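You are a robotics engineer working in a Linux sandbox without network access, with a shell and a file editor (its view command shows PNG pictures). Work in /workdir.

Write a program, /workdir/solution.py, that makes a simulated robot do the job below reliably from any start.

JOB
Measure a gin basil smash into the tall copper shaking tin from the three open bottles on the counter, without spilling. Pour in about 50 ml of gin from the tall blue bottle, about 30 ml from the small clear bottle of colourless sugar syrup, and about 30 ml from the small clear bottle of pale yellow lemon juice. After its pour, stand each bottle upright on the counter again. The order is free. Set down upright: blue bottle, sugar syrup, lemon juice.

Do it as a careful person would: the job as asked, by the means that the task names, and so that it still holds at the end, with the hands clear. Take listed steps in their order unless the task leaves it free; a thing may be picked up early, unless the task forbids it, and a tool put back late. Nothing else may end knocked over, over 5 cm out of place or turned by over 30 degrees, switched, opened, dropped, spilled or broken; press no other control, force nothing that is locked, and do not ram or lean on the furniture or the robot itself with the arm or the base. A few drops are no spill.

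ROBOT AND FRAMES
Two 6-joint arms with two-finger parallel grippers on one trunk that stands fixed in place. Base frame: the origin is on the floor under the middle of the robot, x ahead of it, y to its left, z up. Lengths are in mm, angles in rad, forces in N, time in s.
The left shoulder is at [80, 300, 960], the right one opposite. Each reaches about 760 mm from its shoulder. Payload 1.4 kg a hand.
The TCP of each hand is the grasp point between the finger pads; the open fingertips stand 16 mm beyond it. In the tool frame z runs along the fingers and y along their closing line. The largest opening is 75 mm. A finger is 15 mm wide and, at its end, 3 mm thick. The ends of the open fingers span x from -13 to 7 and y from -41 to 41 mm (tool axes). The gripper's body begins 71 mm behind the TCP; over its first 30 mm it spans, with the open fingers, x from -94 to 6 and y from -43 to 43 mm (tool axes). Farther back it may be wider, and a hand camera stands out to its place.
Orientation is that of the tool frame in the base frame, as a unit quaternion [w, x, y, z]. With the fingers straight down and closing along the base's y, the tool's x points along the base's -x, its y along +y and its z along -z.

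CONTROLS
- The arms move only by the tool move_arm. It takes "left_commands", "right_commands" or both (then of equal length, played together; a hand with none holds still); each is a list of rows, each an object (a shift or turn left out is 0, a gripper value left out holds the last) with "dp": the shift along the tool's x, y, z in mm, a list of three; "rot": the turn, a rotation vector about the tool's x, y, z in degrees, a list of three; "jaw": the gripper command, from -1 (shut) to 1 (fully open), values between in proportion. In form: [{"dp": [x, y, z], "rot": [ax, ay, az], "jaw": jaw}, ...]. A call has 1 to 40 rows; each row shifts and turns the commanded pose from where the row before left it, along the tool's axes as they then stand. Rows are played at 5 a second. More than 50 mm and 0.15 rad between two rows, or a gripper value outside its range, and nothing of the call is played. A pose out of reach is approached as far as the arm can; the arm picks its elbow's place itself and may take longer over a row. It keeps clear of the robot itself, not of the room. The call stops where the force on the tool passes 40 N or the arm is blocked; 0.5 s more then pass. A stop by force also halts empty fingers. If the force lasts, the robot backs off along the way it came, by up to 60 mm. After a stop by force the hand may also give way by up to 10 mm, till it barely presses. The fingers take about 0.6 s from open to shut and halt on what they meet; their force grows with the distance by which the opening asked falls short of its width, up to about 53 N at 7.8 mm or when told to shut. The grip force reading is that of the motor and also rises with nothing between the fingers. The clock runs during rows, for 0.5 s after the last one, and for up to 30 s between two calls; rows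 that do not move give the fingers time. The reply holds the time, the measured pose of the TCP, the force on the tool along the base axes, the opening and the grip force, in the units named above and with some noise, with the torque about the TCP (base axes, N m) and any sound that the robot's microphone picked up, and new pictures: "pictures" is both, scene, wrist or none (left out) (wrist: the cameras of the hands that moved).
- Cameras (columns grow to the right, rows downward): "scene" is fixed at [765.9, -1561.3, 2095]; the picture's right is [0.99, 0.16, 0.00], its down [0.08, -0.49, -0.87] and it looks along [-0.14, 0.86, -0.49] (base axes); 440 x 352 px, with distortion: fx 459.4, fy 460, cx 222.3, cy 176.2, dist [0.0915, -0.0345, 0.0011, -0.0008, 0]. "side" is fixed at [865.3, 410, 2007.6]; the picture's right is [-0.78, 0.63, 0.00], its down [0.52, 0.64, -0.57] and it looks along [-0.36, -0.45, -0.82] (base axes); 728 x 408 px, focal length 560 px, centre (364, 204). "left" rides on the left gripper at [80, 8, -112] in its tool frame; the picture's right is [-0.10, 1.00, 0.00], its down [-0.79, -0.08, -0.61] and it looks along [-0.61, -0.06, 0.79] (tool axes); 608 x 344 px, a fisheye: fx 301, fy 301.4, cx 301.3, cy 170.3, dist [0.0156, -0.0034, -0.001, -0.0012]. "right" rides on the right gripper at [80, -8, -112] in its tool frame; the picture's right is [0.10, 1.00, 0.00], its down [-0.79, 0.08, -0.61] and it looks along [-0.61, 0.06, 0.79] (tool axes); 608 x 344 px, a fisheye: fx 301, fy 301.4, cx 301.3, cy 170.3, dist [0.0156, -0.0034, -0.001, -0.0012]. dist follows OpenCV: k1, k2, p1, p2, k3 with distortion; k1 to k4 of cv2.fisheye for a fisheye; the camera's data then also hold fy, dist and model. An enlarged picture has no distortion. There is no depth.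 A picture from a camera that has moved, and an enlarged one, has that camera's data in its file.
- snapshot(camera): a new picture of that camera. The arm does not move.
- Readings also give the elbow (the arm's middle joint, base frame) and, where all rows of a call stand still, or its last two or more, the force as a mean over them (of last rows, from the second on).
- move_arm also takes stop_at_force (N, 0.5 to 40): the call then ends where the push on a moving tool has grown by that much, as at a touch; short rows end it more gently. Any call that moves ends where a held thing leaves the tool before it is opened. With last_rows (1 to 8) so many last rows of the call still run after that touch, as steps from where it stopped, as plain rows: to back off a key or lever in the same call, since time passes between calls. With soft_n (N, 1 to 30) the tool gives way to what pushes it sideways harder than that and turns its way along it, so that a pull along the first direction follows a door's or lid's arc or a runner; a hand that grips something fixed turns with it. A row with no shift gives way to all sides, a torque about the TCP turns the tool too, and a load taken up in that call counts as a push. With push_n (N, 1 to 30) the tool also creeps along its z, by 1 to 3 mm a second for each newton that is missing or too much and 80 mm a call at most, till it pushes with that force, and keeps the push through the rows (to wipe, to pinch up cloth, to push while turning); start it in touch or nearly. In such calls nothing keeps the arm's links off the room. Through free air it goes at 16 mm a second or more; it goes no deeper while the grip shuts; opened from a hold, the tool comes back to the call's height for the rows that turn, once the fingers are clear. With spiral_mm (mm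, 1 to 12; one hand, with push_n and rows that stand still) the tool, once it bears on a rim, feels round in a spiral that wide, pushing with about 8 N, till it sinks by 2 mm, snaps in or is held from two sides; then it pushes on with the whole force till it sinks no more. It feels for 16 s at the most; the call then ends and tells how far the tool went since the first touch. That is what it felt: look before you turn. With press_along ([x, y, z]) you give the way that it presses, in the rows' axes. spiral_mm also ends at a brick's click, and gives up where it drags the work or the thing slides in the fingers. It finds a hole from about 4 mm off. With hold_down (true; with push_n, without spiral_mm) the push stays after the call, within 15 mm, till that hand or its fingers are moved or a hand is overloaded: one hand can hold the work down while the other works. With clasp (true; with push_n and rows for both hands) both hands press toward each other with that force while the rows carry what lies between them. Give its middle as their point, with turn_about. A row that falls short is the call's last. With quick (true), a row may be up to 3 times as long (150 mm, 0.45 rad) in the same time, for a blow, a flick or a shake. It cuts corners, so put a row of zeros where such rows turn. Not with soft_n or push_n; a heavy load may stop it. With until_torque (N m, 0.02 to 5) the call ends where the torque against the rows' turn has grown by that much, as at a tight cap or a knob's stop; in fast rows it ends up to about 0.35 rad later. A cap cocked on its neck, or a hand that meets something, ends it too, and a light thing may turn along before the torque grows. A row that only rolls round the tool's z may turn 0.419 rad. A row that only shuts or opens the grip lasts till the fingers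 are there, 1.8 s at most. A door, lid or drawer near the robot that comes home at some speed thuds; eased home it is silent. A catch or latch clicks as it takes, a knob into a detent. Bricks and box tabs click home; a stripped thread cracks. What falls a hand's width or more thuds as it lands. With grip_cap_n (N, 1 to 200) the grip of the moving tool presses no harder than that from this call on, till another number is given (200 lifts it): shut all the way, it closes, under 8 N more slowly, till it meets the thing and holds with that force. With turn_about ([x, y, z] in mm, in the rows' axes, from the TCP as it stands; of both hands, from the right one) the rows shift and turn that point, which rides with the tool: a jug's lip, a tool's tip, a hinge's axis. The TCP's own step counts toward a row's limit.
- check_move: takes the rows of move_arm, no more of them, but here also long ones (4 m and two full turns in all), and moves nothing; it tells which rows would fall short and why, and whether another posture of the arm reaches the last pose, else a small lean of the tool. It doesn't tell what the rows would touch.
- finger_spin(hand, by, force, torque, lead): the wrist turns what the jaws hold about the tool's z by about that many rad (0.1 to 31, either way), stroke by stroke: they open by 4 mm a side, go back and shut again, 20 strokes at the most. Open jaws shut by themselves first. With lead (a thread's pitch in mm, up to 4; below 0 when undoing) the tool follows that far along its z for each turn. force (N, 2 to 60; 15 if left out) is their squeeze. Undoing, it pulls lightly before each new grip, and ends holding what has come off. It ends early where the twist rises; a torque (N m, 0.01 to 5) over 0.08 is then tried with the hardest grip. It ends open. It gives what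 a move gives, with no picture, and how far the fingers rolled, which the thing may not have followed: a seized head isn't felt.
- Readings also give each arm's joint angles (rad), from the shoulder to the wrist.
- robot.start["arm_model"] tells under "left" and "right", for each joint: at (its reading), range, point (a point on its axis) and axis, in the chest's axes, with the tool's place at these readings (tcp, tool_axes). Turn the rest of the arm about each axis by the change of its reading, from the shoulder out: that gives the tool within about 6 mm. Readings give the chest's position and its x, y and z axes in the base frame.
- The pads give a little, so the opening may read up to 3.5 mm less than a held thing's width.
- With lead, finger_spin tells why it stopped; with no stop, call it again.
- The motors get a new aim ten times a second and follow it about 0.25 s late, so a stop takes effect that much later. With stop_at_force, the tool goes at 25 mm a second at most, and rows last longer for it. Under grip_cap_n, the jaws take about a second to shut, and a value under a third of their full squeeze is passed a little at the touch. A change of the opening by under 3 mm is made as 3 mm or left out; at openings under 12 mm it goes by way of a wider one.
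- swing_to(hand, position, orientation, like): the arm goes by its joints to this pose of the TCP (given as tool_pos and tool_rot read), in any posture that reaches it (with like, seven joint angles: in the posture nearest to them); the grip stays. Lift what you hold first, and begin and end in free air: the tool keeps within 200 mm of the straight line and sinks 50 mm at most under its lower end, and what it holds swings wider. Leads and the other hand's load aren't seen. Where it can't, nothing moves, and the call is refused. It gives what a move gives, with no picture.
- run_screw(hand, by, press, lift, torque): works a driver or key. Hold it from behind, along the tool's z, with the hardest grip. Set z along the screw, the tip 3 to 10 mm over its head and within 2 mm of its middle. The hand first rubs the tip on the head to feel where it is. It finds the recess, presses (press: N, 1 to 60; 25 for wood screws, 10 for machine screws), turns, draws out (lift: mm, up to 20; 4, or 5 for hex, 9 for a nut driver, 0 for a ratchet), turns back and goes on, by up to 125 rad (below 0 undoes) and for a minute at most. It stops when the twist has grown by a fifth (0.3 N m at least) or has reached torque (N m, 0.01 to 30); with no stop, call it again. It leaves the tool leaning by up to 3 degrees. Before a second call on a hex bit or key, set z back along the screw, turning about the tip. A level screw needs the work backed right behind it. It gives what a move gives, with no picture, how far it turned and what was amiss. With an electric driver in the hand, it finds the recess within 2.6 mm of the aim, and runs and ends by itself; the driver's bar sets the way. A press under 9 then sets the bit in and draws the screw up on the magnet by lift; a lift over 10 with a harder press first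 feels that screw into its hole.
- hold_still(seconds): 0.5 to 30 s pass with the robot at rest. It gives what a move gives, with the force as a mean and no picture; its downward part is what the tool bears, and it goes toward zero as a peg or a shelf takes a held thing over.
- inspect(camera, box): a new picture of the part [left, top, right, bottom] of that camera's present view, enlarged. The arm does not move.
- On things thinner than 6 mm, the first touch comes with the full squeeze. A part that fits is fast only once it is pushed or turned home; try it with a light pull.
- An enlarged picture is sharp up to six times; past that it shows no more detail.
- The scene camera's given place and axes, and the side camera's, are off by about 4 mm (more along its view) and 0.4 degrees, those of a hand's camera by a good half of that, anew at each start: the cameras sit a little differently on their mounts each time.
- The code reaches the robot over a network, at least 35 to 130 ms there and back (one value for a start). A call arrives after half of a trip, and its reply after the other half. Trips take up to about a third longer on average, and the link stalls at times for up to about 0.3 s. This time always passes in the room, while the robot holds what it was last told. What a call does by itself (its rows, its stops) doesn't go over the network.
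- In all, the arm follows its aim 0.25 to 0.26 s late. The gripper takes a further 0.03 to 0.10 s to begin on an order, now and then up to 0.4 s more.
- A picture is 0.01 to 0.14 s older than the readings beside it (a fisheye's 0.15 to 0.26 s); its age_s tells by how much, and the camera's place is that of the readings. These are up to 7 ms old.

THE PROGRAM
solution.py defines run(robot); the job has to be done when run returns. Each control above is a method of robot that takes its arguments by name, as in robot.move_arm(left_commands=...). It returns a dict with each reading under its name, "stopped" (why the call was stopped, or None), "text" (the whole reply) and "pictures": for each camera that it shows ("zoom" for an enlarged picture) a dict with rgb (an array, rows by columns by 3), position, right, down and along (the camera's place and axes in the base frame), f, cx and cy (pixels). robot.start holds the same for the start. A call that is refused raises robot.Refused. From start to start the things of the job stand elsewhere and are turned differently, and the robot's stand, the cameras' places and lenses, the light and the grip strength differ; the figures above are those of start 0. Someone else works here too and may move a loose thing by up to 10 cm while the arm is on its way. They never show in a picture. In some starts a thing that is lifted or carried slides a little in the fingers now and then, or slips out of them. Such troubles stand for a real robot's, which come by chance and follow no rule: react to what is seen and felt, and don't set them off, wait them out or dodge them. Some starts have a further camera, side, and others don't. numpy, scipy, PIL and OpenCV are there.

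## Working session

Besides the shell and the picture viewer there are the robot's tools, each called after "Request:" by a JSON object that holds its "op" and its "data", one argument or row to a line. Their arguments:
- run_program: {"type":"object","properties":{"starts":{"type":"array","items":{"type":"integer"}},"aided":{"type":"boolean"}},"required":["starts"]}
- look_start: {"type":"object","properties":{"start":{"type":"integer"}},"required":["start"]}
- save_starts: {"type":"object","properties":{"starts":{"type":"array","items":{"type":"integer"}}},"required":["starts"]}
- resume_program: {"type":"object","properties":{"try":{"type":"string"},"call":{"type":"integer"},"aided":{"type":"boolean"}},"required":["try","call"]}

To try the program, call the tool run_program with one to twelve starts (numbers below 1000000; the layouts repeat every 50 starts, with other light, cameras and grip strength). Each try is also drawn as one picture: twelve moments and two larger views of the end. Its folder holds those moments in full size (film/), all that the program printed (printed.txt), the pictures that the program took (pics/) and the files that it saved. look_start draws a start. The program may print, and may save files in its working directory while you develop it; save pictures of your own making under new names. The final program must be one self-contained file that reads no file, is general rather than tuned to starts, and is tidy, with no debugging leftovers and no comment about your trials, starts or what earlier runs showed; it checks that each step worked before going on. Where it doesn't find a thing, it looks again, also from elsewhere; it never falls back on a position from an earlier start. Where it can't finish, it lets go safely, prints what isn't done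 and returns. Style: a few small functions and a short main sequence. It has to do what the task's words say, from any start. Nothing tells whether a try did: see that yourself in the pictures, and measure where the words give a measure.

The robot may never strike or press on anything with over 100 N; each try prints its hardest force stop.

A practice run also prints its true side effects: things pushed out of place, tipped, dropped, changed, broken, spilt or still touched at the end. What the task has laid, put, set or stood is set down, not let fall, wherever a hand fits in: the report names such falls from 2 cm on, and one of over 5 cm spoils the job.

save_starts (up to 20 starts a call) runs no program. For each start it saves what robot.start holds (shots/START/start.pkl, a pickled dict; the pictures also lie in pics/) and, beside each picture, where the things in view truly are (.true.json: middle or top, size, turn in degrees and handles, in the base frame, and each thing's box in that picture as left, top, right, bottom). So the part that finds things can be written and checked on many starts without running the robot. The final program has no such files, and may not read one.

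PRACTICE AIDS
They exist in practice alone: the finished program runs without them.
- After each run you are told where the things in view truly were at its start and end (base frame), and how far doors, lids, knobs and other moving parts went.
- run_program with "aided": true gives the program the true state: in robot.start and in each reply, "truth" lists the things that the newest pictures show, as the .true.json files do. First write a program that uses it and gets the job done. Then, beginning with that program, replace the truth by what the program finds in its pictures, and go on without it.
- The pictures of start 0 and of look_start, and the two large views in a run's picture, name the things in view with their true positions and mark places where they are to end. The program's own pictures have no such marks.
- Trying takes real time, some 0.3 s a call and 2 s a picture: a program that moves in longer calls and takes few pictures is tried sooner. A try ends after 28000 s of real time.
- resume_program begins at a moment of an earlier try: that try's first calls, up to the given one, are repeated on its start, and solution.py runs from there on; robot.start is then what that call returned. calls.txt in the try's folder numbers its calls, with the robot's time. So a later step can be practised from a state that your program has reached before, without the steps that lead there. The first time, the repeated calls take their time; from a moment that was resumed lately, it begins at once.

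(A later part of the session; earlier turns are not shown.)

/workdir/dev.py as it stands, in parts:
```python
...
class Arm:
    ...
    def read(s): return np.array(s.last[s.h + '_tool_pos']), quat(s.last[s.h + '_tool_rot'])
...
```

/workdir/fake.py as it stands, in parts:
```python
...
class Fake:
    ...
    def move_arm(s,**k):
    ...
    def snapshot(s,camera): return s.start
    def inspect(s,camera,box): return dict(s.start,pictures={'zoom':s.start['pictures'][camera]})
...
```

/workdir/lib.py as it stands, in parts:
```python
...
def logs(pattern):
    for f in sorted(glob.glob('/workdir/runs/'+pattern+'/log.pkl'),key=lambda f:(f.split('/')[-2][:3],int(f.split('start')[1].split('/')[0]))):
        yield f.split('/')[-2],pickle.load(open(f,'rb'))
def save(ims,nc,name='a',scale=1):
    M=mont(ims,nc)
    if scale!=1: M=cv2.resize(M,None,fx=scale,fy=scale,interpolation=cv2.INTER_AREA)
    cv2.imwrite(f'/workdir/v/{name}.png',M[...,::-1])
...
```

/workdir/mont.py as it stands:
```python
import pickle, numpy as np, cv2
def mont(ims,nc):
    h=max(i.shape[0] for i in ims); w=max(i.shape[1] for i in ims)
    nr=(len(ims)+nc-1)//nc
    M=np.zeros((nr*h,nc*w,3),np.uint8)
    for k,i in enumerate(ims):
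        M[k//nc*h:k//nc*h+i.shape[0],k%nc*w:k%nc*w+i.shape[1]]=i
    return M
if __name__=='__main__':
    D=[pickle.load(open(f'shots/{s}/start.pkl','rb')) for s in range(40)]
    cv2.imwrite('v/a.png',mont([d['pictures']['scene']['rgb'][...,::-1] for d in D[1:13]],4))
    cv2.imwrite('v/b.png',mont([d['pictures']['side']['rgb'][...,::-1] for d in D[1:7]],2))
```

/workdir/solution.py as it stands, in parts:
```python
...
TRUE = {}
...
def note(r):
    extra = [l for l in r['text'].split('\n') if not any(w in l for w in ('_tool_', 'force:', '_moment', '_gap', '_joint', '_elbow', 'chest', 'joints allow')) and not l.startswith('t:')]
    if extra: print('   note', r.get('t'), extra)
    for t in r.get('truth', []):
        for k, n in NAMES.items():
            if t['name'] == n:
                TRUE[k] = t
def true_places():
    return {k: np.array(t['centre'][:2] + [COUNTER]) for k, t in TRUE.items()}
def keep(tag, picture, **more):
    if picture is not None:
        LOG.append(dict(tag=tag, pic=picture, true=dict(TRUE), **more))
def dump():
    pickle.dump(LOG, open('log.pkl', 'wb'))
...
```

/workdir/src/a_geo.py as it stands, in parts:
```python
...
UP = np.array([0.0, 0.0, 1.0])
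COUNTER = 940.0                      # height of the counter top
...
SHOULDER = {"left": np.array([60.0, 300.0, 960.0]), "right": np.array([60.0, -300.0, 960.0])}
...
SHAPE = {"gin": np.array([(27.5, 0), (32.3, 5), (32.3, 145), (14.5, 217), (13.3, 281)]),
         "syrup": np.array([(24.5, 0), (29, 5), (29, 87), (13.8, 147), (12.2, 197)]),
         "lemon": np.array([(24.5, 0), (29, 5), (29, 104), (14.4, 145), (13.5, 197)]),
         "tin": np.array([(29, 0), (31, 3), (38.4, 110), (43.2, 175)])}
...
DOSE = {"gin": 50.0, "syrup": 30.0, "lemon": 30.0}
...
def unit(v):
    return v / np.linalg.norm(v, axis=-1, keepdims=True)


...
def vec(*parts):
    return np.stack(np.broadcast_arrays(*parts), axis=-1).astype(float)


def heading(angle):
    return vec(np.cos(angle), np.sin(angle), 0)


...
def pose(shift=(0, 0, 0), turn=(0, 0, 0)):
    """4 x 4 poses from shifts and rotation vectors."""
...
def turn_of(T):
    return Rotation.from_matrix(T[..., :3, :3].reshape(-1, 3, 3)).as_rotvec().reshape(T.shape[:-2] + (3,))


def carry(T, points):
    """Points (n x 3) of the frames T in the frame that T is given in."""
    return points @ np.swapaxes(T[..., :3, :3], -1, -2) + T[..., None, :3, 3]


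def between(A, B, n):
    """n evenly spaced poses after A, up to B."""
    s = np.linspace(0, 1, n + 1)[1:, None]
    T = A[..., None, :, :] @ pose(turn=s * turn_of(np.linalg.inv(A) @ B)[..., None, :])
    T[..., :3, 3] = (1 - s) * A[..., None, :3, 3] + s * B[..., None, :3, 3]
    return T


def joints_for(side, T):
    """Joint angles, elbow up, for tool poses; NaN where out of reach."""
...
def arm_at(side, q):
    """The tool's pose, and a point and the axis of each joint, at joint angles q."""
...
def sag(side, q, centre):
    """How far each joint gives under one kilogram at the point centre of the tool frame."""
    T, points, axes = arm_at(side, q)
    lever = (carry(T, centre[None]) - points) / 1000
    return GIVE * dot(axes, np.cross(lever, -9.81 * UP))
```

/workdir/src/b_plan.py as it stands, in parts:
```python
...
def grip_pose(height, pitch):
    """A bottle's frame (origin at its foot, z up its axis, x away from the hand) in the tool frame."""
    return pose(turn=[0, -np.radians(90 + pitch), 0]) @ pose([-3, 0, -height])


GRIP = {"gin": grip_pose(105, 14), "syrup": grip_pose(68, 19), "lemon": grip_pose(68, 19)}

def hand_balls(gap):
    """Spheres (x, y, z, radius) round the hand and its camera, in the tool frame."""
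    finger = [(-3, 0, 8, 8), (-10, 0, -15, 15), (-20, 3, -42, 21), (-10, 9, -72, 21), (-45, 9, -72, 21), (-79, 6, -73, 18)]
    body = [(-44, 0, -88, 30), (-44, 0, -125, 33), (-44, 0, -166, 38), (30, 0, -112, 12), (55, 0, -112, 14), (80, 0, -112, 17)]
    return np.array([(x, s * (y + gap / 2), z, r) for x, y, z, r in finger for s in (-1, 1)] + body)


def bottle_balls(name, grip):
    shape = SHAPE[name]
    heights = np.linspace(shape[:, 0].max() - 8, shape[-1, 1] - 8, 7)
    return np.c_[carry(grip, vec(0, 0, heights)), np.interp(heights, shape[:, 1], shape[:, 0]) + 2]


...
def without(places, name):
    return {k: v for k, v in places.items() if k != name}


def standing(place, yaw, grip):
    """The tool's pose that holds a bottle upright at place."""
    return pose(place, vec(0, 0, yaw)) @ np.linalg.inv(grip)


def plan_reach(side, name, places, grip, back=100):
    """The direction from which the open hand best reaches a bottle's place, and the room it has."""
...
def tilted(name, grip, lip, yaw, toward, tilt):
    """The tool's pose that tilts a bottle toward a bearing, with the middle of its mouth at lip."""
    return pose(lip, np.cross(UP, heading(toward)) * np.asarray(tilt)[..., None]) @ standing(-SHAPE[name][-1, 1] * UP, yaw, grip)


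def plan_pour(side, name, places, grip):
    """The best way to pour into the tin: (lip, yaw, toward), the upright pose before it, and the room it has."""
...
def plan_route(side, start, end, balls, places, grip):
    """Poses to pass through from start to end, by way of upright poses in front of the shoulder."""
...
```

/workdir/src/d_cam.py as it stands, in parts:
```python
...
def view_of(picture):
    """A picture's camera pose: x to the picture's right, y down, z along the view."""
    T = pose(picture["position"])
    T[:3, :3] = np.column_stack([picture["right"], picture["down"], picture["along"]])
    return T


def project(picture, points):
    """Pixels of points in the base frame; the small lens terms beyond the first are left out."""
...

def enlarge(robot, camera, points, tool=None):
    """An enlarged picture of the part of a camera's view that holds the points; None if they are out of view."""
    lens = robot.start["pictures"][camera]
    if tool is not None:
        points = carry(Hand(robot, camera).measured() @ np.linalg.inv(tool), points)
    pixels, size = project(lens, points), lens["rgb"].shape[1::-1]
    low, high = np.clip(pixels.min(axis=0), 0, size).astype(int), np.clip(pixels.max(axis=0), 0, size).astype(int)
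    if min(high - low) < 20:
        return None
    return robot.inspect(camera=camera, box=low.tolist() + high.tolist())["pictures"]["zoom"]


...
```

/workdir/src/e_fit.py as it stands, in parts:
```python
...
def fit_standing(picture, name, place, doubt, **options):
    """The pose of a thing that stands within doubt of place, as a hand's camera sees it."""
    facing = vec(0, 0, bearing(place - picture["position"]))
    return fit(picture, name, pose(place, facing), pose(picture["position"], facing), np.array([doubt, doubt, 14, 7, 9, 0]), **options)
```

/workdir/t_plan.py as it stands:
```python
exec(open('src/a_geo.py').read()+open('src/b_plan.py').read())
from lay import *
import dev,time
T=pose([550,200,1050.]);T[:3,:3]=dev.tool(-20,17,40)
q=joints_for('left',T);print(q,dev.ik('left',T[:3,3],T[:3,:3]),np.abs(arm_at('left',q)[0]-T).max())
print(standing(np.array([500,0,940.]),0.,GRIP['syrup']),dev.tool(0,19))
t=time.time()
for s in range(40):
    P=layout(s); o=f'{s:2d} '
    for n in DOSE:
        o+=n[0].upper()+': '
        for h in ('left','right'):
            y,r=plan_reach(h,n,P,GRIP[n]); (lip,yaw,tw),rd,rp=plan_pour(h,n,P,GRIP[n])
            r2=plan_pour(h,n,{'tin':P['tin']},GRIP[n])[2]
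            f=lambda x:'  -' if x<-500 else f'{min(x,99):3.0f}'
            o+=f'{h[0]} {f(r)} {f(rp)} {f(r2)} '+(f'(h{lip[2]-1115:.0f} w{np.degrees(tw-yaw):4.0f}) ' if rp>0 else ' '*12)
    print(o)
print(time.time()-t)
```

View /workdir/v/a.png

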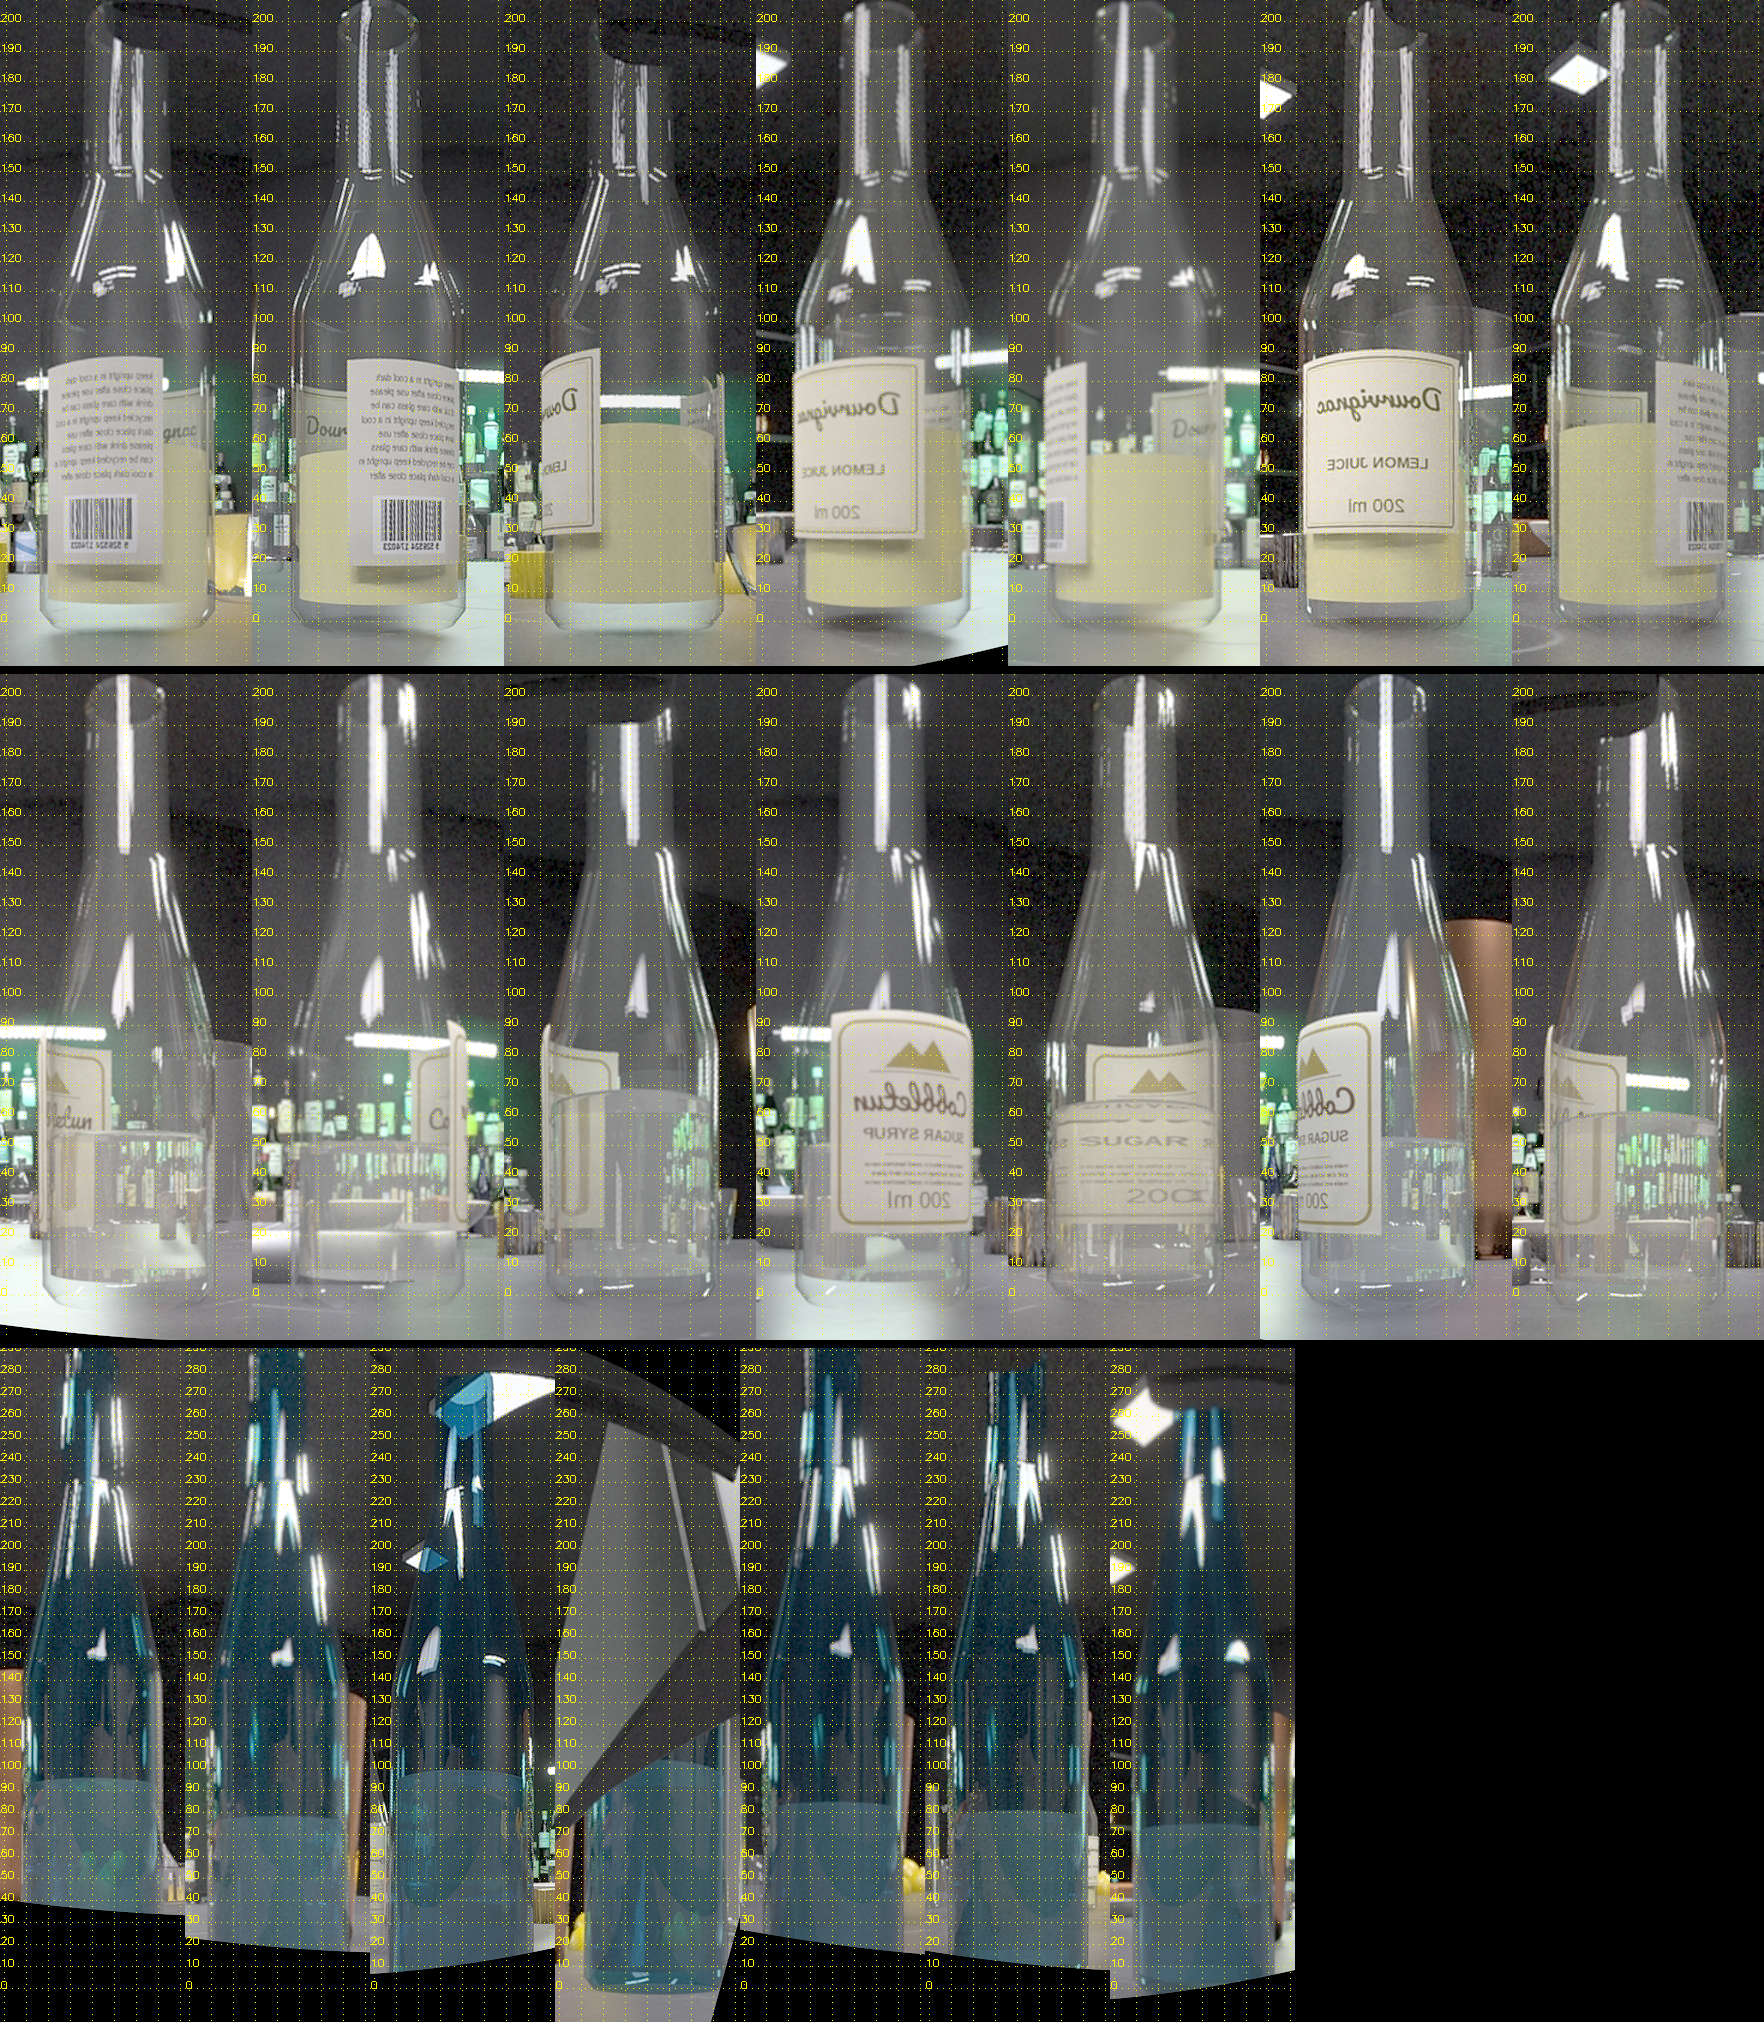

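```bash
cd /workdir && python3 - <<'E'
s=open('src/a_geo.py').read()
a=s.index('SHAPE =');b=s.index('DOSE =')
s=s[:a]+'''SHAPE = {"gin": np.array([(27.5, 0), (32.2, 5), (32.2, 139), (14.6, 217), (13, 281)]),
         "syrup": np.array([(24.5, 0), (29, 5), (29, 84.5), (14.4, 142), (13.1, 197)]),
         "lemon": np.array([(24.5, 0), (29, 5), (29, 102.5), (14.3, 145), (13.4, 197)]),
         "tin": np.array([(29, 0), (31, 3), (38.4, 110), (43.2, 175)])}
BORE = {"gin": (29.7, 7.7), "syrup": (26.5, 7.7), "lemon": (26.5, 7.7)}     # the liquid's radius, and the height of its floor
MASS = {"gin": 0.6, "syrup": 0.33, "lemon": 0.33}
'''+s[b:]
open('src/a_geo.py','w').write(s)
s=open('src/b_plan.py').read()
s=s.replace('''GRIP = {"gin": grip_pose(105, 14), "syrup": grip_pose(68, 19), "lemon": grip_pose(68, 19)}''','''GRIP = {"gin": grip_pose(98, 19), "syrup": grip_pose(64, 19), "lemon": grip_pose(68, 19)}''')
open('src/b_plan.py','w').write(s)
E
cat > src/c_hand.py <<'E'


# ---------------------------------------------------------------- moving a hand

class Trouble(Exception):
    """A step did not work."""


def skewed(T, error):
    """Tool poses rolled, pitched and raised by the three parts of error."""
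    out = pose(turn=error[1] * unit(np.cross(UP, T[..., :3, 2]))) @ T @ pose(turn=error[0] * UP)
    out[..., :3, 3] = T[..., :3, 3] + error[2] * UP
    return out


class Hand:
    """One arm. Its goal is the true pose wanted; its command allows for sag, friction and the readings' error."""

    def __init__(self, robot, side):
        self.robot, self.side, self.reply = robot, side, robot.start
        self.goal = self.command = self.reading()
        self.load, self.centre, self.trim, self.error = 0.0, np.zeros(3), np.zeros(6), np.zeros(3)

    def reading(self):
        w, x, y, z = self.reply[self.side + "_tool_rot"]
        return pose(self.reply[self.side + "_tool_pos"], Rotation.from_quat([x, y, z, w]).as_rotvec())

    def measured(self):
        return skewed(self.reading(), self.error)

    def gap(self):
        return self.reply[self.side + "_finger_gap"]

    def joints(self, poses):
        return joints_for(self.side, skewed(poses, -self.error))

    def play(self, commands, jaw=None):
        steps = np.linalg.inv(np.concatenate([[self.command], commands[:-1]])) @ commands
        rows = [{"dp": s[:3, 3].tolist(), "rot": np.degrees(turn_of(s)).tolist()} for s in steps]
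        if jaw is not None:
            rows[0]["jaw"] = jaw
        for first in range(0, len(rows), 40):
            self.reply = self.robot.move_arm(**{self.side + "_commands": rows[first:first + 40]})
            note(self.reply)
            if self.reply["stopped"]:
                self.goal, self.command = self.measured(), self.reading()
                self.load, self.trim = 0.0, np.zeros(6)
                raise Trouble(self.reply["stopped"])
        self.command = commands[-1]

    def follow(self, poses, load=None, trim=0.0, wait=0):
        """One row for each pose, while the load and the trim change evenly to their new values."""
        q = self.joints(np.asarray(poses))
        if np.isnan(q).any():
            raise Trouble("a pose is out of reach")
        load = self.load if load is None else load
        s = np.linspace(0, 1, len(q) + 1)[1:, None]
        q = q - (self.load + s * (load - self.load)) * sag(self.side, q, self.centre) + self.trim + s * (trim - self.trim)
        self.goal, self.load, self.trim = poses[-1], load, trim + np.zeros(6)
        self.play(arm_at(self.side, np.concatenate([q] + [q[-1:]] * wait))[0])

    def go(self, *stops, pace=25.0, rows=2, **options):
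        """Move in straight lines through the stops, by about pace mm a row."""
        poses = [self.goal]
        for stop in stops:
            step = np.linalg.inv(poses[-1]) @ stop
            length = max(np.linalg.norm(step[:3, 3]), 280 * np.linalg.norm(turn_of(step)))
            poses.extend(between(poses[-1], stop, max(rows, int(np.ceil(length / pace)))))
        self.follow(poses[1:], **options)

    def settle(self, within=1.5, tries=3):
        """Press on against the joints' friction till the tool is at its goal."""
        for _ in range(tries):
            if np.linalg.norm((self.measured() - self.goal)[:3, 3]) > within:
                lag = np.nan_to_num(self.joints(self.goal) - self.joints(self.measured()))
                self.go(self.goal, trim=np.clip(self.trim + lag, -0.06, 0.06))

    def set_jaw(self, jaw):
        self.play(np.array([self.command] * 4), jaw=jaw)

    def correct(self, seen):
        """Learn the readings' error from the pose at which a standing thing was seen; gives its true place."""
        in_tool = np.linalg.inv(self.measured()) @ seen
        self.goal = skewed(self.goal, -self.error)
        ahead = self.goal[:3, 2]
        axes = np.c_[ahead, unit(np.cross(UP, ahead))]
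        self.error[:2] += np.linalg.solve(axes[:2], np.cross(seen[:3, 2], UP)[:2])
        self.error[2] += COUNTER - (self.measured() @ in_tool)[2, 3]
        self.goal = skewed(self.goal, self.error)
        return (self.measured() @ in_tool)[:3, 3]

    def look(self, points):
        """An enlarged picture of the points from this hand's camera, with the camera's pose corrected."""
        lens = self.robot.start["pictures"][self.side]
        mount = np.linalg.inv(Hand(self.robot, self.side).reading()) @ view_of(lens)
        picture = enlarge(self.robot, self.side, placed(lens, self.measured() @ mount), points)
        return placed(picture, self.measured() @ np.linalg.inv(self.reading()) @ view_of(picture))


def home(side):
    yaw = np.radians(15 if side == "left" else -15)
    return standing(SHOULDER[side] * [1, 1, 0] + 240 * heading(yaw) + (COUNTER + 90) * UP, yaw, GRIP["syrup"])
E
python3 - <<'E'
s=open('/workdir/src/d_cam.py').read()
a=s.index('def enlarge')
s=s[:a]+'''def placed(picture, T):
    return dict(picture, right=T[:3, 0], down=T[:3, 1], along=T[:3, 2], position=T[:3, 3])


def enlarge(robot, camera, lens, points):
    """An enlarged picture of the part of a camera's view that holds the points."""
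    pixels, size = project(lens, points), lens["rgb"].shape[1::-1]
    low, high = np.clip(pixels.min(axis=0), 0, size).astype(int), np.clip(pixels.max(axis=0), 0, size).astype(int)
    if min(high - low) < 10:
        raise Trouble("the place is out of the camera's view")
    return robot.inspect(camera=camera, box=low.tolist() + high.tolist())["pictures"]["zoom"]


def box_round(T, radius, low, high):
    return carry(T, vec(*np.meshgrid([-radius, radius], [-radius, radius], [low, (low + high) / 2, high])).reshape(-1, 3))
'''
open('/workdir/src/d_cam.py','w').write(s)
E
cat > src/x_pour.py <<'E'
def truth_line(h, name):
    note(h.robot.snapshot(camera='scene'))
    t = TRUE[name]; M = h.measured() @ GRIP[name]; c = carry(M, np.array([[0, 0, SHAPE[name][-1, 1] / 2]]))[0]
    return f"t {h.reply['t']} lag {(h.measured() - h.goal)[:3, 3]} true-model centre {np.array(t['centre']) - c} tilt true {t['tilt']} model {np.degrees(np.arccos(M[2, 2])):.1f} gap {h.gap()}"

def stand_look(h, name, P, doubt=20):
    pic = h.look(box_round(pose(P[name]), 45, -25, SHAPE[name][-1, 1] + 10))
    B, s = fit_standing(pic, name, P[name], doubt)
    keep('stand', pic, name=name, B=B, tool=h.measured())
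    old = P[name]; P[name] = h.correct(B)
    print('look', name, h.side, round(float(s), 2), P[name] - old, np.degrees(h.error[:2]), h.error[2])

def pick(h, name, P):
    grip = GRIP[name]
    yaw, room = plan_reach(h.side, name, P, grip)
    h.go(*plan_route(h.side, h.goal, standing(P[name] - 125 * heading(yaw), yaw, grip_pose(78, 23)), hand_balls(75), P, grip))
    stand_look(h, name, P)
    h.go(standing(P[name] - 45 * heading(yaw), yaw, grip)); h.settle()
    pic = h.look(box_round(pose(P[name]), 40, -10, 190))
    F = pose(P[name], vec(0, 0, yaw))
    B, s = fit(pic, name, F, F @ pose(70 * UP), np.array([8, 10, 5, 2, 2, 0]), 4000)
    keep('near', pic, name=name, B=B, tool=h.measured())
    print('near', round(float(s), 2), (np.linalg.inv(F) @ B @ pose(70 * UP))[:3, 3], np.degrees(turn_of(np.linalg.inv(F) @ B)))
    P[name] = np.r_[(B @ pose(70 * UP))[:2, 3], COUNTER]
    h.go(standing(P[name], yaw, grip), pace=10, trim=h.trim); h.settle()
    h.set_jaw(-1); print('closed', truth_line(h, name))
    h.centre = carry(grip, vec(0, 0, [100 if name == 'gin' else 72]))[0]
    h.go(pose(25 * UP) @ h.goal, load=MASS[name], rows=8); print('lifted', truth_line(h, name))
    return yaw

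def put(h, name, P, yaw):
    grip = GRIP[name]
    T = standing(P[name], yaw, grip)
    h.go(*plan_route(h.side, h.goal, pose(25 * UP) @ T, np.r_[hand_balls(60), bottle_balls(name, grip)], without(P, name), grip), pace=20); h.settle(3)
    h.go(T, load=0, rows=10); print('down', truth_line(h, name))
    h.set_jaw(1)
    h.go(standing(P[name] - 60 * heading(yaw), yaw, grip), standing(P[name] - 125 * heading(yaw), yaw, grip_pose(78, 23)), pace=15)
    stand_look(h, name, P)

def held_look(h, name, tag, **more):
    keep(tag, h.look(box_round(h.measured() @ GRIP[name], 30, 0, 170 if name == 'gin' else 130)), name=name, tool=h.measured(), t=h.reply['t'], **more)

def run(robot):
    note(robot.start)
    hands = {s: Hand(robot, s) for s in SHOULDER}
    P = true_places()
    try:
        for s, h in hands.items(): h.go(home(s))
        for name in DOSE:
            grip = GRIP[name]
            plans = {s: min(plan_reach(s, name, P, grip)[1], plan_pour(s, name, P, grip)[2]) for s in hands}
            s = max(plans, key=plans.get); h = hands[s]; print(name, plans)
            if plans[s] < 5: continue
            yaw = pick(h, name, P)
            way, ready, room = plan_pour(s, name, P, grip)
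            print('lip', way[0] - P['tin'], np.degrees(way[2] - way[1]))
            h.go(*plan_route(s, h.goal, ready, np.r_[hand_balls(60), bottle_balls(name, grip)], without(P, name), grip), pace=20, wait=8)
            print('ready', truth_line(h, name)); held_look(h, name, 'held')
            for tilt in TILTS[name]:
                arc = lambda a: tilted(name, grip, *way, np.radians(a))
                h.go(arc(70), pace=20); h.settle(3)
                h.follow(np.array([arc(a) for a in np.linspace(70, tilt, 11)[1:]]), trim=h.trim, wait=4)
                t0 = h.reply['t']
                keep('stream', enlarge(robot, 'scene', robot.start['pictures']['scene'], box_round(pose(way[0]), 80, -120, 40)), name=name)
                held_look(h, name, 'tilted', tilt=tilt)
                line = truth_line(h, name)
                h.follow(np.array([arc(a) for a in np.linspace(tilt, 70, 5)[1:]]), trim=h.trim)
                print(tilt, line, 'held', round(h.reply['t'] - t0 - 1.3, 1))
                h.go(ready, pace=20, wait=10); held_look(h, name, 'held', tilt=tilt)
            put(h, name, P, yaw)
            h.go(*plan_route(s, h.goal, home(s), hand_balls(75), P, grip))
    finally:
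        dump()
TILTS = {'gin': [78, 81, 84, 87, 90], 'syrup': [80, 83, 86, 89, 92], 'lemon': [80, 83, 86, 89, 92]}
E
cat > mk.sh <<'E'
cd /workdir/src; cat $(for n in "$@"; do echo $n.py; done) > ../solution.py
E
sh mk.sh a_geo b_plan c_hand d_cam e_fit x_dev x_pour; python3 t_plan.py | head -30 | tail -21
```

```text
 2 G: l  62  33  33 (h65 w  75) r  48  24  24 (h50 w -90) S: l  29   8  29 (h50 w -75) r  47 -42 -14             L: l  99  28  28 (h95 w -90) r  52 -45 -17             
 3 G: l  99  33  33 (h65 w  60) r  99  33  33 (h65 w -75) S: l   -  17  31 (h50 w -60) r  85  14  31 (h65 w -75) L: l  99  30  30 (h65 w -60) r   -  28  31 (h95 w -90) 
 4 G: l  94  33  33 (h65 w -60) r  99  33  33 (h65 w -75) S: l   -  31  31 (h65 w -60) r  54  24  17 (h95 w -90) L: l  44  30  30 (h65 w -60) r   -  20  17 (h80 w -90) 
 5 G: l  99  24  24 (h50 w  90) r  76  33  33 (h65 w -75) S: l  50   3  29 (h65 w -90) r  99  31  31 (h80 w  75) L: l  90   4  28 (h65 w -90) r   -  31  31 (h80 w  75) 
 6 G: l  99   -   -             r  99  24  24 (h65 w -90) S: l   -   -   -             r  99  18  18 (h80 w -90) L: l  49   -   -             r   -  18  18 (h80 w -90) 
 7 G: l  86  24  24 (h50 w  60) r  61  33  33 (h65 w -75) S: l  57  29  22 (h80 w  75) r  93  31  31 (h80 w  75) L: l  34   4  18 (h65 w -90) r   -  22  31 (h95 w  75) 
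 8 G: l  99  24  24 (h65 w  90) r  99   6  24 (h50 w -90) S: l   -  16  18 (h80 w  90) r  47 -32   5             L: l  84  18  18 (h80 w -90) r  50 -27  10             
 9 G: l  99  24  33 (h50 w  75) r  99  24  24 (h50 w -90) S: l  48 -10  29             r  99 -14 -14             L: l  88  28  28 (h95 w -90) r   -   -   -             
10 G: l  25  33  33 (h65 w  60) r  29  24  24 (h50 w -60) S: l -21  31  31 (h65 w  60) r  34  31  31 (h80 w -75) L: l  45  30  30 (h65 w -60) r   -  31  31 (h80 w -75) 
11 G: l  61  24  33 (h50 w  60) r  44  24  24 (h50 w -60) S: l  18  26  31 (h80 w -75) r  41  31  31 (h80 w  75) L: l  99  18  30 (h50 w -60) r  55  31  31 (h80 w  75) 
12 G: l  73  24  24 (h65 w  90) r  89  24  24 (h50 w-105) S: l  36  20  20 (h95 w 105) r  39   -   -             L: l  84  19  19 (h95 w-105) r   -   -   -             
13 G: l  51  33  33 (h65 w  60) r  95  33  33 (h65 w -60) S: l   -  31  28 (h65 w  60) r  44  31  31 (h65 w -60) L: l  79  28  28 (h65 w -60) r  43  30  30 (h65 w -60) 
14 G: l  48  24  24 (h50 w  90) r  45  24  24 (h65 w -90) S: l   -   -   -             r  99  15  20 (h95 w 105) L: l  99   -   -             r   - -22  10             
15 G: l  79  24  24 (h65 w  90) r  92  25  33 (h65 w -75) S: l  35  -9   9             r  99  31  31 (h80 w  75) L: l  87  -5  -5             r  49  20  31 (h80 w  75) 
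16 G: l  64  -7  24             r  44  33  33 (h65 w -75) S: l  44  -6  -6             r  53  17  17 (h65 w  75) L: l  99  -5  -5             r   -  20  20 (h65 w  75) 
17 G: l  73  33  33 (h65 w  75) r  58  33  33 (h65 w -60) S: l   -  17  17 (h65 w -75) r  48  31  31 (h65 w  60) L: l  99  17  17 (h65 w -75) r   -  28  30 (h65 w  60) 
18 G: l  71  24  24 (h50 w  60) r  69  31  33 (h65 w -75) S: l   -   4  31 (h95 w -75) r  46  29  29 (h95 w  90) L: l  46  29  31 (h80 w -75) r -21   2  28 (h95 w  90) 
19 G: l  99  24  24 (h65 w  90) r  99   -   -             S: l   -   5   5 (h80 w 105) r  17   -   -             L: l  99  10  10 (h80 w-105) r   -   -   -             
20 G: l  52  24  24 (h50 w  75) r  50  33  33 (h65 w -60) S: l   -  18  29 (h80 w -90) r  63  27  31 (h65 w  60) L: l  99  18  18 (h80 w -90) r   -   7  30 (h50 w  60) 
21 G: l  45  26  33 (h65 w -75) r  49   -   -             S: l  47  19  31 (h65 w -75) r  99   -   -             L: l  26  28  31 (h95 w -90) r  -2   -   -             
22 G: l  63  30  30 (h65 w -75) r  46  24  33 (h50 w -75) S: l -15  22  29 (h95 w -90) r  34  18  29 (h80 w  90) L: l  99  28  28 (h95 w -90) r  48  15  28 (h95 w  90) 
```

Request:
{"op": "run_program", "data": {
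  "starts": [3,7],
  "aided": true
}}

```text
start 3: the program crashed; ended at 116 s after 64 calls; force stops 0; side effects: gin f8 is still touched; picture: runs/015_start3/film.png
truly, at the start (base frame, mm): gin bottle middle [416.0, -59.0, 1080.0], turned 152.0 degrees; copper tin middle [579.0, 87.0, 1028.0], turned 3.0 degrees; sugar syrup bottle middle [590.0, -219.0, 1038.0], turned -103.0 degrees; lemon juice bottle middle [526.0, 282.0, 1038.0], turned -22.0 degrees; lemon juicer middle [690.0, 380.0, 973.0], turned -90.0 degrees; double rocks glass middle [650.0, -410.0, 1014.0], turned -90.0 degrees; spring strainer middle [450.0, -852.0, 950.0], turned -90.0 degrees
truly, at the end (base frame, mm): gin bottle middle [407.0, -59.0, 1082.0], turned 156.0 degrees; copper tin middle [579.0, 87.0, 1028.0], turned 3.0 degrees; mixing counter top [690.0, -500.0, 940.0], turned -90.0 degrees; sugar syrup bottle middle [590.0, -219.0, 1038.0], turned -103.0 degrees; lemon juice bottle middle [526.0, 282.0, 1038.0], turned -22.0 degrees; sugar syrup bottle cap middle [730.0, -170.0, 958.0], turned -90.0 degrees; double rocks glass middle [650.0, -410.0, 1014.0], turned -90.0 degrees; gin bottle cap middle [790.0, -100.0, 958.0], turned -90.0 degrees; mixing glass middle [790.0, 25.0, 1014.0], turned -90.0 degrees; drip grate top [668.0, -485.0, 962.0], turned -90.0 degrees; lemon juice bottle cap middle [750.0, 200.0, 955.0], turned -90.0 degrees; shaker tin middle [675.0, -575.0, 1050.0], turned -90.0 degrees; small shaker tin middle [675.0, -575.0, 1183.0], turned -90.0 degrees
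float64(33.28978852285319)}
look gin left 0.39 [-3.6 -8.3  0. ] [-2.4  3.5] -16.285467383595687
near 0.26 [-4.4 -0.5 71.6] [-0.7  0.2  0. ]
   note None ['taken']
closed t 23.8 lag [ 0.7 -0.9  0. ] true-model centre [ 6.5  6.4 -0.5] tilt true 0 model 0.2 gap 60.0
   note None ['taken']
lifted t 26.0 lag [ 1.2 -1.2 -7.8] true-model centre [ 4.7  5.2 -3.7] tilt true 1 model 0.6 gap 60.0
lip [ -7.9  -6.1 240. ] 59.99999999999999
   note None ['taken']
ready t 30.0 lag [-0.5  2.7  5.6] true-model centre [ 7.1  0.2 -4.1] tilt true 2 model 0.8 gap 59.6
   note None ['taken']
78 t 38.7 lag [ 1.9 -0.3 -3.5] true-model centre [4.  3.2 2.4] tilt true 80 model 77.6 gap 59.6 held 0.3
   note None ['taken']
81 t 55.1 lag [ 1.3 -0.7 -4.8] true-model centre [4.5 3.6 1.8] tilt true 83 model 81.1 gap 59.6 held 0.3
   note None ['taken']
84 t 72.5 lag [ 0.1 -0.7 -6.7] true-model centre [4.3 3.2 2.5] tilt true 87 model 84.3 gap 59.6 held 0.3
   note None ['taken']
87 t 88.9 lag [ 1.3 -0.6 -4.7] true-model centre [4.7 2.4 2.3] tilt true 90 model 87.3 gap 59.6 held 0.3
   note None ['taken']
90 t 105.3 lag [ 1.5 -1.5 -2.4] true-model centre [ 0.6 -0.6  2.8] tilt true 92 model 90.6 gap 59.6 held 0.3
   note 115.9 ['stops so far: 1', 'stopped in row 8 (left hand): the arm was blocked; the commanded pose is now the measured one']
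Traceback (most recent call last):
  File "solution.py", line 532, in run
    put(h, name, P, yaw)
    ~~~^^^^^^^^^^^^^^^^^
  File "solution.py", line 496, in put
    h.go(*plan_route(h.side, h.goal, pose(25 * UP) @ T, np.r_[hand_balls(60), bottle_balls(name, grip)], without(P, name), grip), pace=20); h.settle(3)
    ~~~~^^^^^^^^^^^^^^^^^^^^^^^^^^^^^^^^^^^^^^^^^^^^^^^^^^^^^^^^^^^^^^^^^^^^^^^^^^^^^^^^^^^^^^^^^^^^^^^^^^^^^^^^^^^^^^^^^^^^^^^^^^^^^^^^^^
  File "solution.py", line 287, in go
    self.follow(poses[1:], **options)
    ~~~~~~~~~~~^^^^^^^^^^^^^^^^^^^^^^
  File "solution.py", line 278, in follow
    self.play(arm_at(self.side, np.concatenate([q] + [q[-1:]] * wait))[0])
    ~~~~~~~~~^^^^^^^^^^^^^^^^^^^^^^^^^^^^^^^^^^^^^^^^^^^^^^^^^^^^^^^^^^^^^
  File "solution.py", line 266, in play
    raise Trouble(self.reply["stopped"])
<run_path>.Trouble: stopped in row 8 (left hand): the arm was blocked; the commanded pose is now the measured one

start 7: the program ran to its end; ended at 266 s after 141 calls; force stops 0; side effects: none; picture: runs/015_start7/film.png
truly, at the start (base frame, mm): gin bottle middle [479.0, 122.0, 1080.0], turned -92.0 degrees; copper tin middle [608.0, 32.0, 1028.0], turned 84.0 degrees; mixing counter top [740.0, -450.0, 940.0], turned -90.0 degrees; sugar syrup bottle middle [514.0, -119.0, 1038.0], turned 84.0 degrees; lemon juice bottle middle [657.0, 150.0, 1038.0], turned -2.0 degrees; spring strainer middle [500.0, -802.0, 950.0], turned -90.0 degrees
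truly, at the end (base frame, mm): gin bottle middle [472.0, 122.0, 1080.0], turned -108.0 degrees; copper tin middle [608.0, 32.0, 1028.0], turned 84.0 degrees; mixing counter top [740.0, -450.0, 940.0], turned -90.0 degrees; sugar syrup bottle middle [529.0, -109.0, 1038.0], turned 89.0 degrees; lemon juice bottle middle [657.0, 150.0, 1038.0], turned -2.0 degrees; double rocks glass middle [700.0, -360.0, 1014.0], turned -90.0 degrees
aken']
ready t 31.2 lag [-0.6  1.5  6. ] true-model centre [-4.9 -4.2 -2.5] tilt true 1 model 0.9 gap 63.1
   note None ['taken']
78 t 40.3 lag [ 1.5  0.3 -9.1] true-model centre [ 3.  -9.3 -7.6] tilt true 80 model 78.2 gap 63.1 held 0.6
   note None ['taken']
81 t 57.3 lag [ 2.3  1.5 -7.6] true-model centre [ 1.  -9.5 -8.3] tilt true 83 model 81.2 gap 62.7 held 0.6
   note None ['taken']
84 t 75.5 lag [ 1.2 -0.2 -7.8] true-model centre [  1.  -10.2  -7.2] tilt true 86 model 84.5 gap 61.8 held 0.5
   note None ['taken']
87 t 94.9 lag [-1.3  0.2 -4.9] true-model centre [  0.8 -10.3  -7.9] tilt true 89 model 86.8 gap 61.8 held 0.6
   note None ['taken']
90 t 112.2 lag [ 0.8 -0.1 -2.1] true-model centre [ 1.  -9.9 -8.6] tilt true 92 model 90.4 gap 61.8 held 0.6
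   note None ['taken']
down t 128.3 lag [-1.   1.6  2.1] true-model centre [ -6.1 -10.2  -2.6] tilt true 0 model 0.8 gap 59.1
look gin right 0.44 [-3.1  1.   0. ] [0.5 2.1] -7.368903656043926
syrup {'left': np.float64(19.51030568136961), 'right': np.float64(30.618512797230466)}
look syrup right 0.62 [1.2 6.2 0. ] [0.7 0.7] -9.78329117200974
near 0.46 [-0.5 -1.  69.1] [ 0.  -0.5  0. ]
   note None ['taken']
closed t 157.1 lag [-0.6  0.2  0.4] true-model centre [-1.3 -3.2  0.1] tilt true 0 model 0.3 gap 53.7
   note None ['taken']
lifted t 159.4 lag [ -1.7   0.6 -14.9] true-model centre [-2.6 -2.9 -2.7] tilt true 3 model 2.0 gap 53.7
lip [  2.8  -9.6 255. ] 75.0
   note None ['taken']
ready t 163.8 lag [-5.3 -1.4 -1.9] true-model centre [-3.4 -0.9 -1.6] tilt true 1 model 0.4 gap 53.7
   note None ['taken']
80 t 172.9 lag [ 1.5  0.6 -7.5] true-model centre [-0.4 -4.9 -0.4] tilt true 80 model 80.1 gap 53.7 held 0.6
   note None ['taken']
83 t 190.1 lag [ 1.2  1.2 -6.9] true-model centre [-1.4 -6.7 -0.3] tilt true 82 model 82.7 gap 53.3 held 0.5
   note None ['taken']
86 t 207.2 lag [ 0.1  1.2 -2.1] true-model centre [-1.3 -6.3 -0.1] tilt true 85 model 85.8 gap 53.4 held 0.7
   note None ['taken']
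89 t 223.4 lag [-0.1 -0.9 -6. ] true-model centre [  2.1 -15.7  -0. ] tilt true 87 model 87.8 gap 53.4 held 0.6
   note None ['taken']
92 t 240.6 lag [ 0.9  0.7 -7.3] true-model centre [  3.7 -19.6   0.9] tilt true 91 model 92.1 gap 53.4 held 0.8
   note None ['taken']
down t 255.3 lag [ 1.8  0.8 19.2] true-model centre [ -2.5  -2.1 -16.5] tilt true 7 model 2.6 gap 53.3
look syrup right 0.6 [14.8  9.   0. ] [0.6 0.7] -9.570496590839753
lemon {'left': np.float64(-0.48775074828076637), 'right': np.float64(-1000.0)}
```

View /workdir/runs/015_start3/film.png

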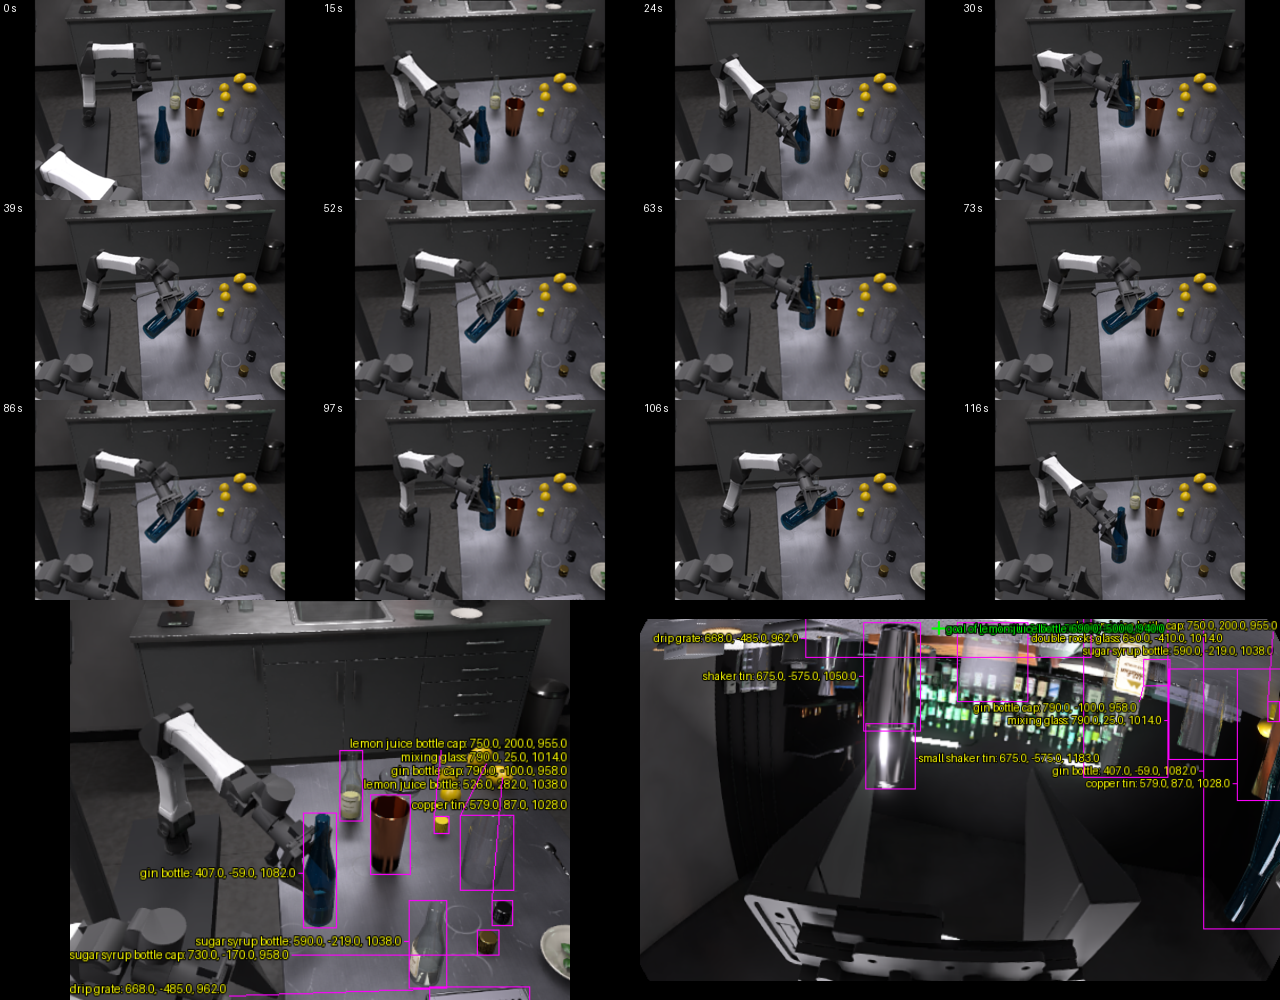

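```bash
cd /workdir; head -12 runs/015_start7/printed.txt; tail -3 runs/015_start3/calls.txt | cut -c1-400; python3 - <<'E'
from lib import *
L=dict(logs('015*'))
l=L['015_start7']
gam=lambda i:(255*(i/255.)**.6).astype(np.uint8)
ims=[]
for n in ('gin','syrup'):
  for tag in ('held','tilted'):
    x=[cv2.resize(gam(e['pic']['rgb'][::-1,::-1]),(304,304),interpolation=cv2.INTER_AREA) for e in l if e['tag']==tag and e['name']==n]
    ims+=([] if tag=='held' else [x[0]*0])+x
save(ims,6,'a')
E
```

```text
gin {'left': np.float64(23.761899682634088), 'right': np.float64(33.28978852285319)}
look gin right 0.43 [ 3.1 13.2  0. ] [0.4 3.2] -4.068571620905004
near 0.24 [-4.8 -0.9 66.2] [-0.8  0.2 -0. ]
   note None ['taken']
closed t 24.4 lag [ 1.4 -1.3  0. ] true-model centre [-2.7 -7.  -0.5] tilt true 0 model 0.1 gap 63.1
   note None ['taken']
lifted t 26.9 lag [  0.5   0.4 -10.4] true-model centre [-2.1 -8.  -5.2] tilt true 1 model 0.6 gap 63.1
lip [ -7.2   6.9 240. ] -75.0
   note None ['taken']
ready t 31.2 lag [-0.6  1.5  6. ] true-model centre [-4.9 -4.2 -2.5] tilt true 1 model 0.9 gap 63.1
   note None ['taken']
78 t 40.3 lag [ 1.5  0.3 -9.1] true-model centre [ 3.  -9.3 -7.6] tilt true 80 model 78.2 gap 63.1 held 0.6
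62 113.0 s move_arm
63 113.1 s inspect
64 115.9 s move_arm
```

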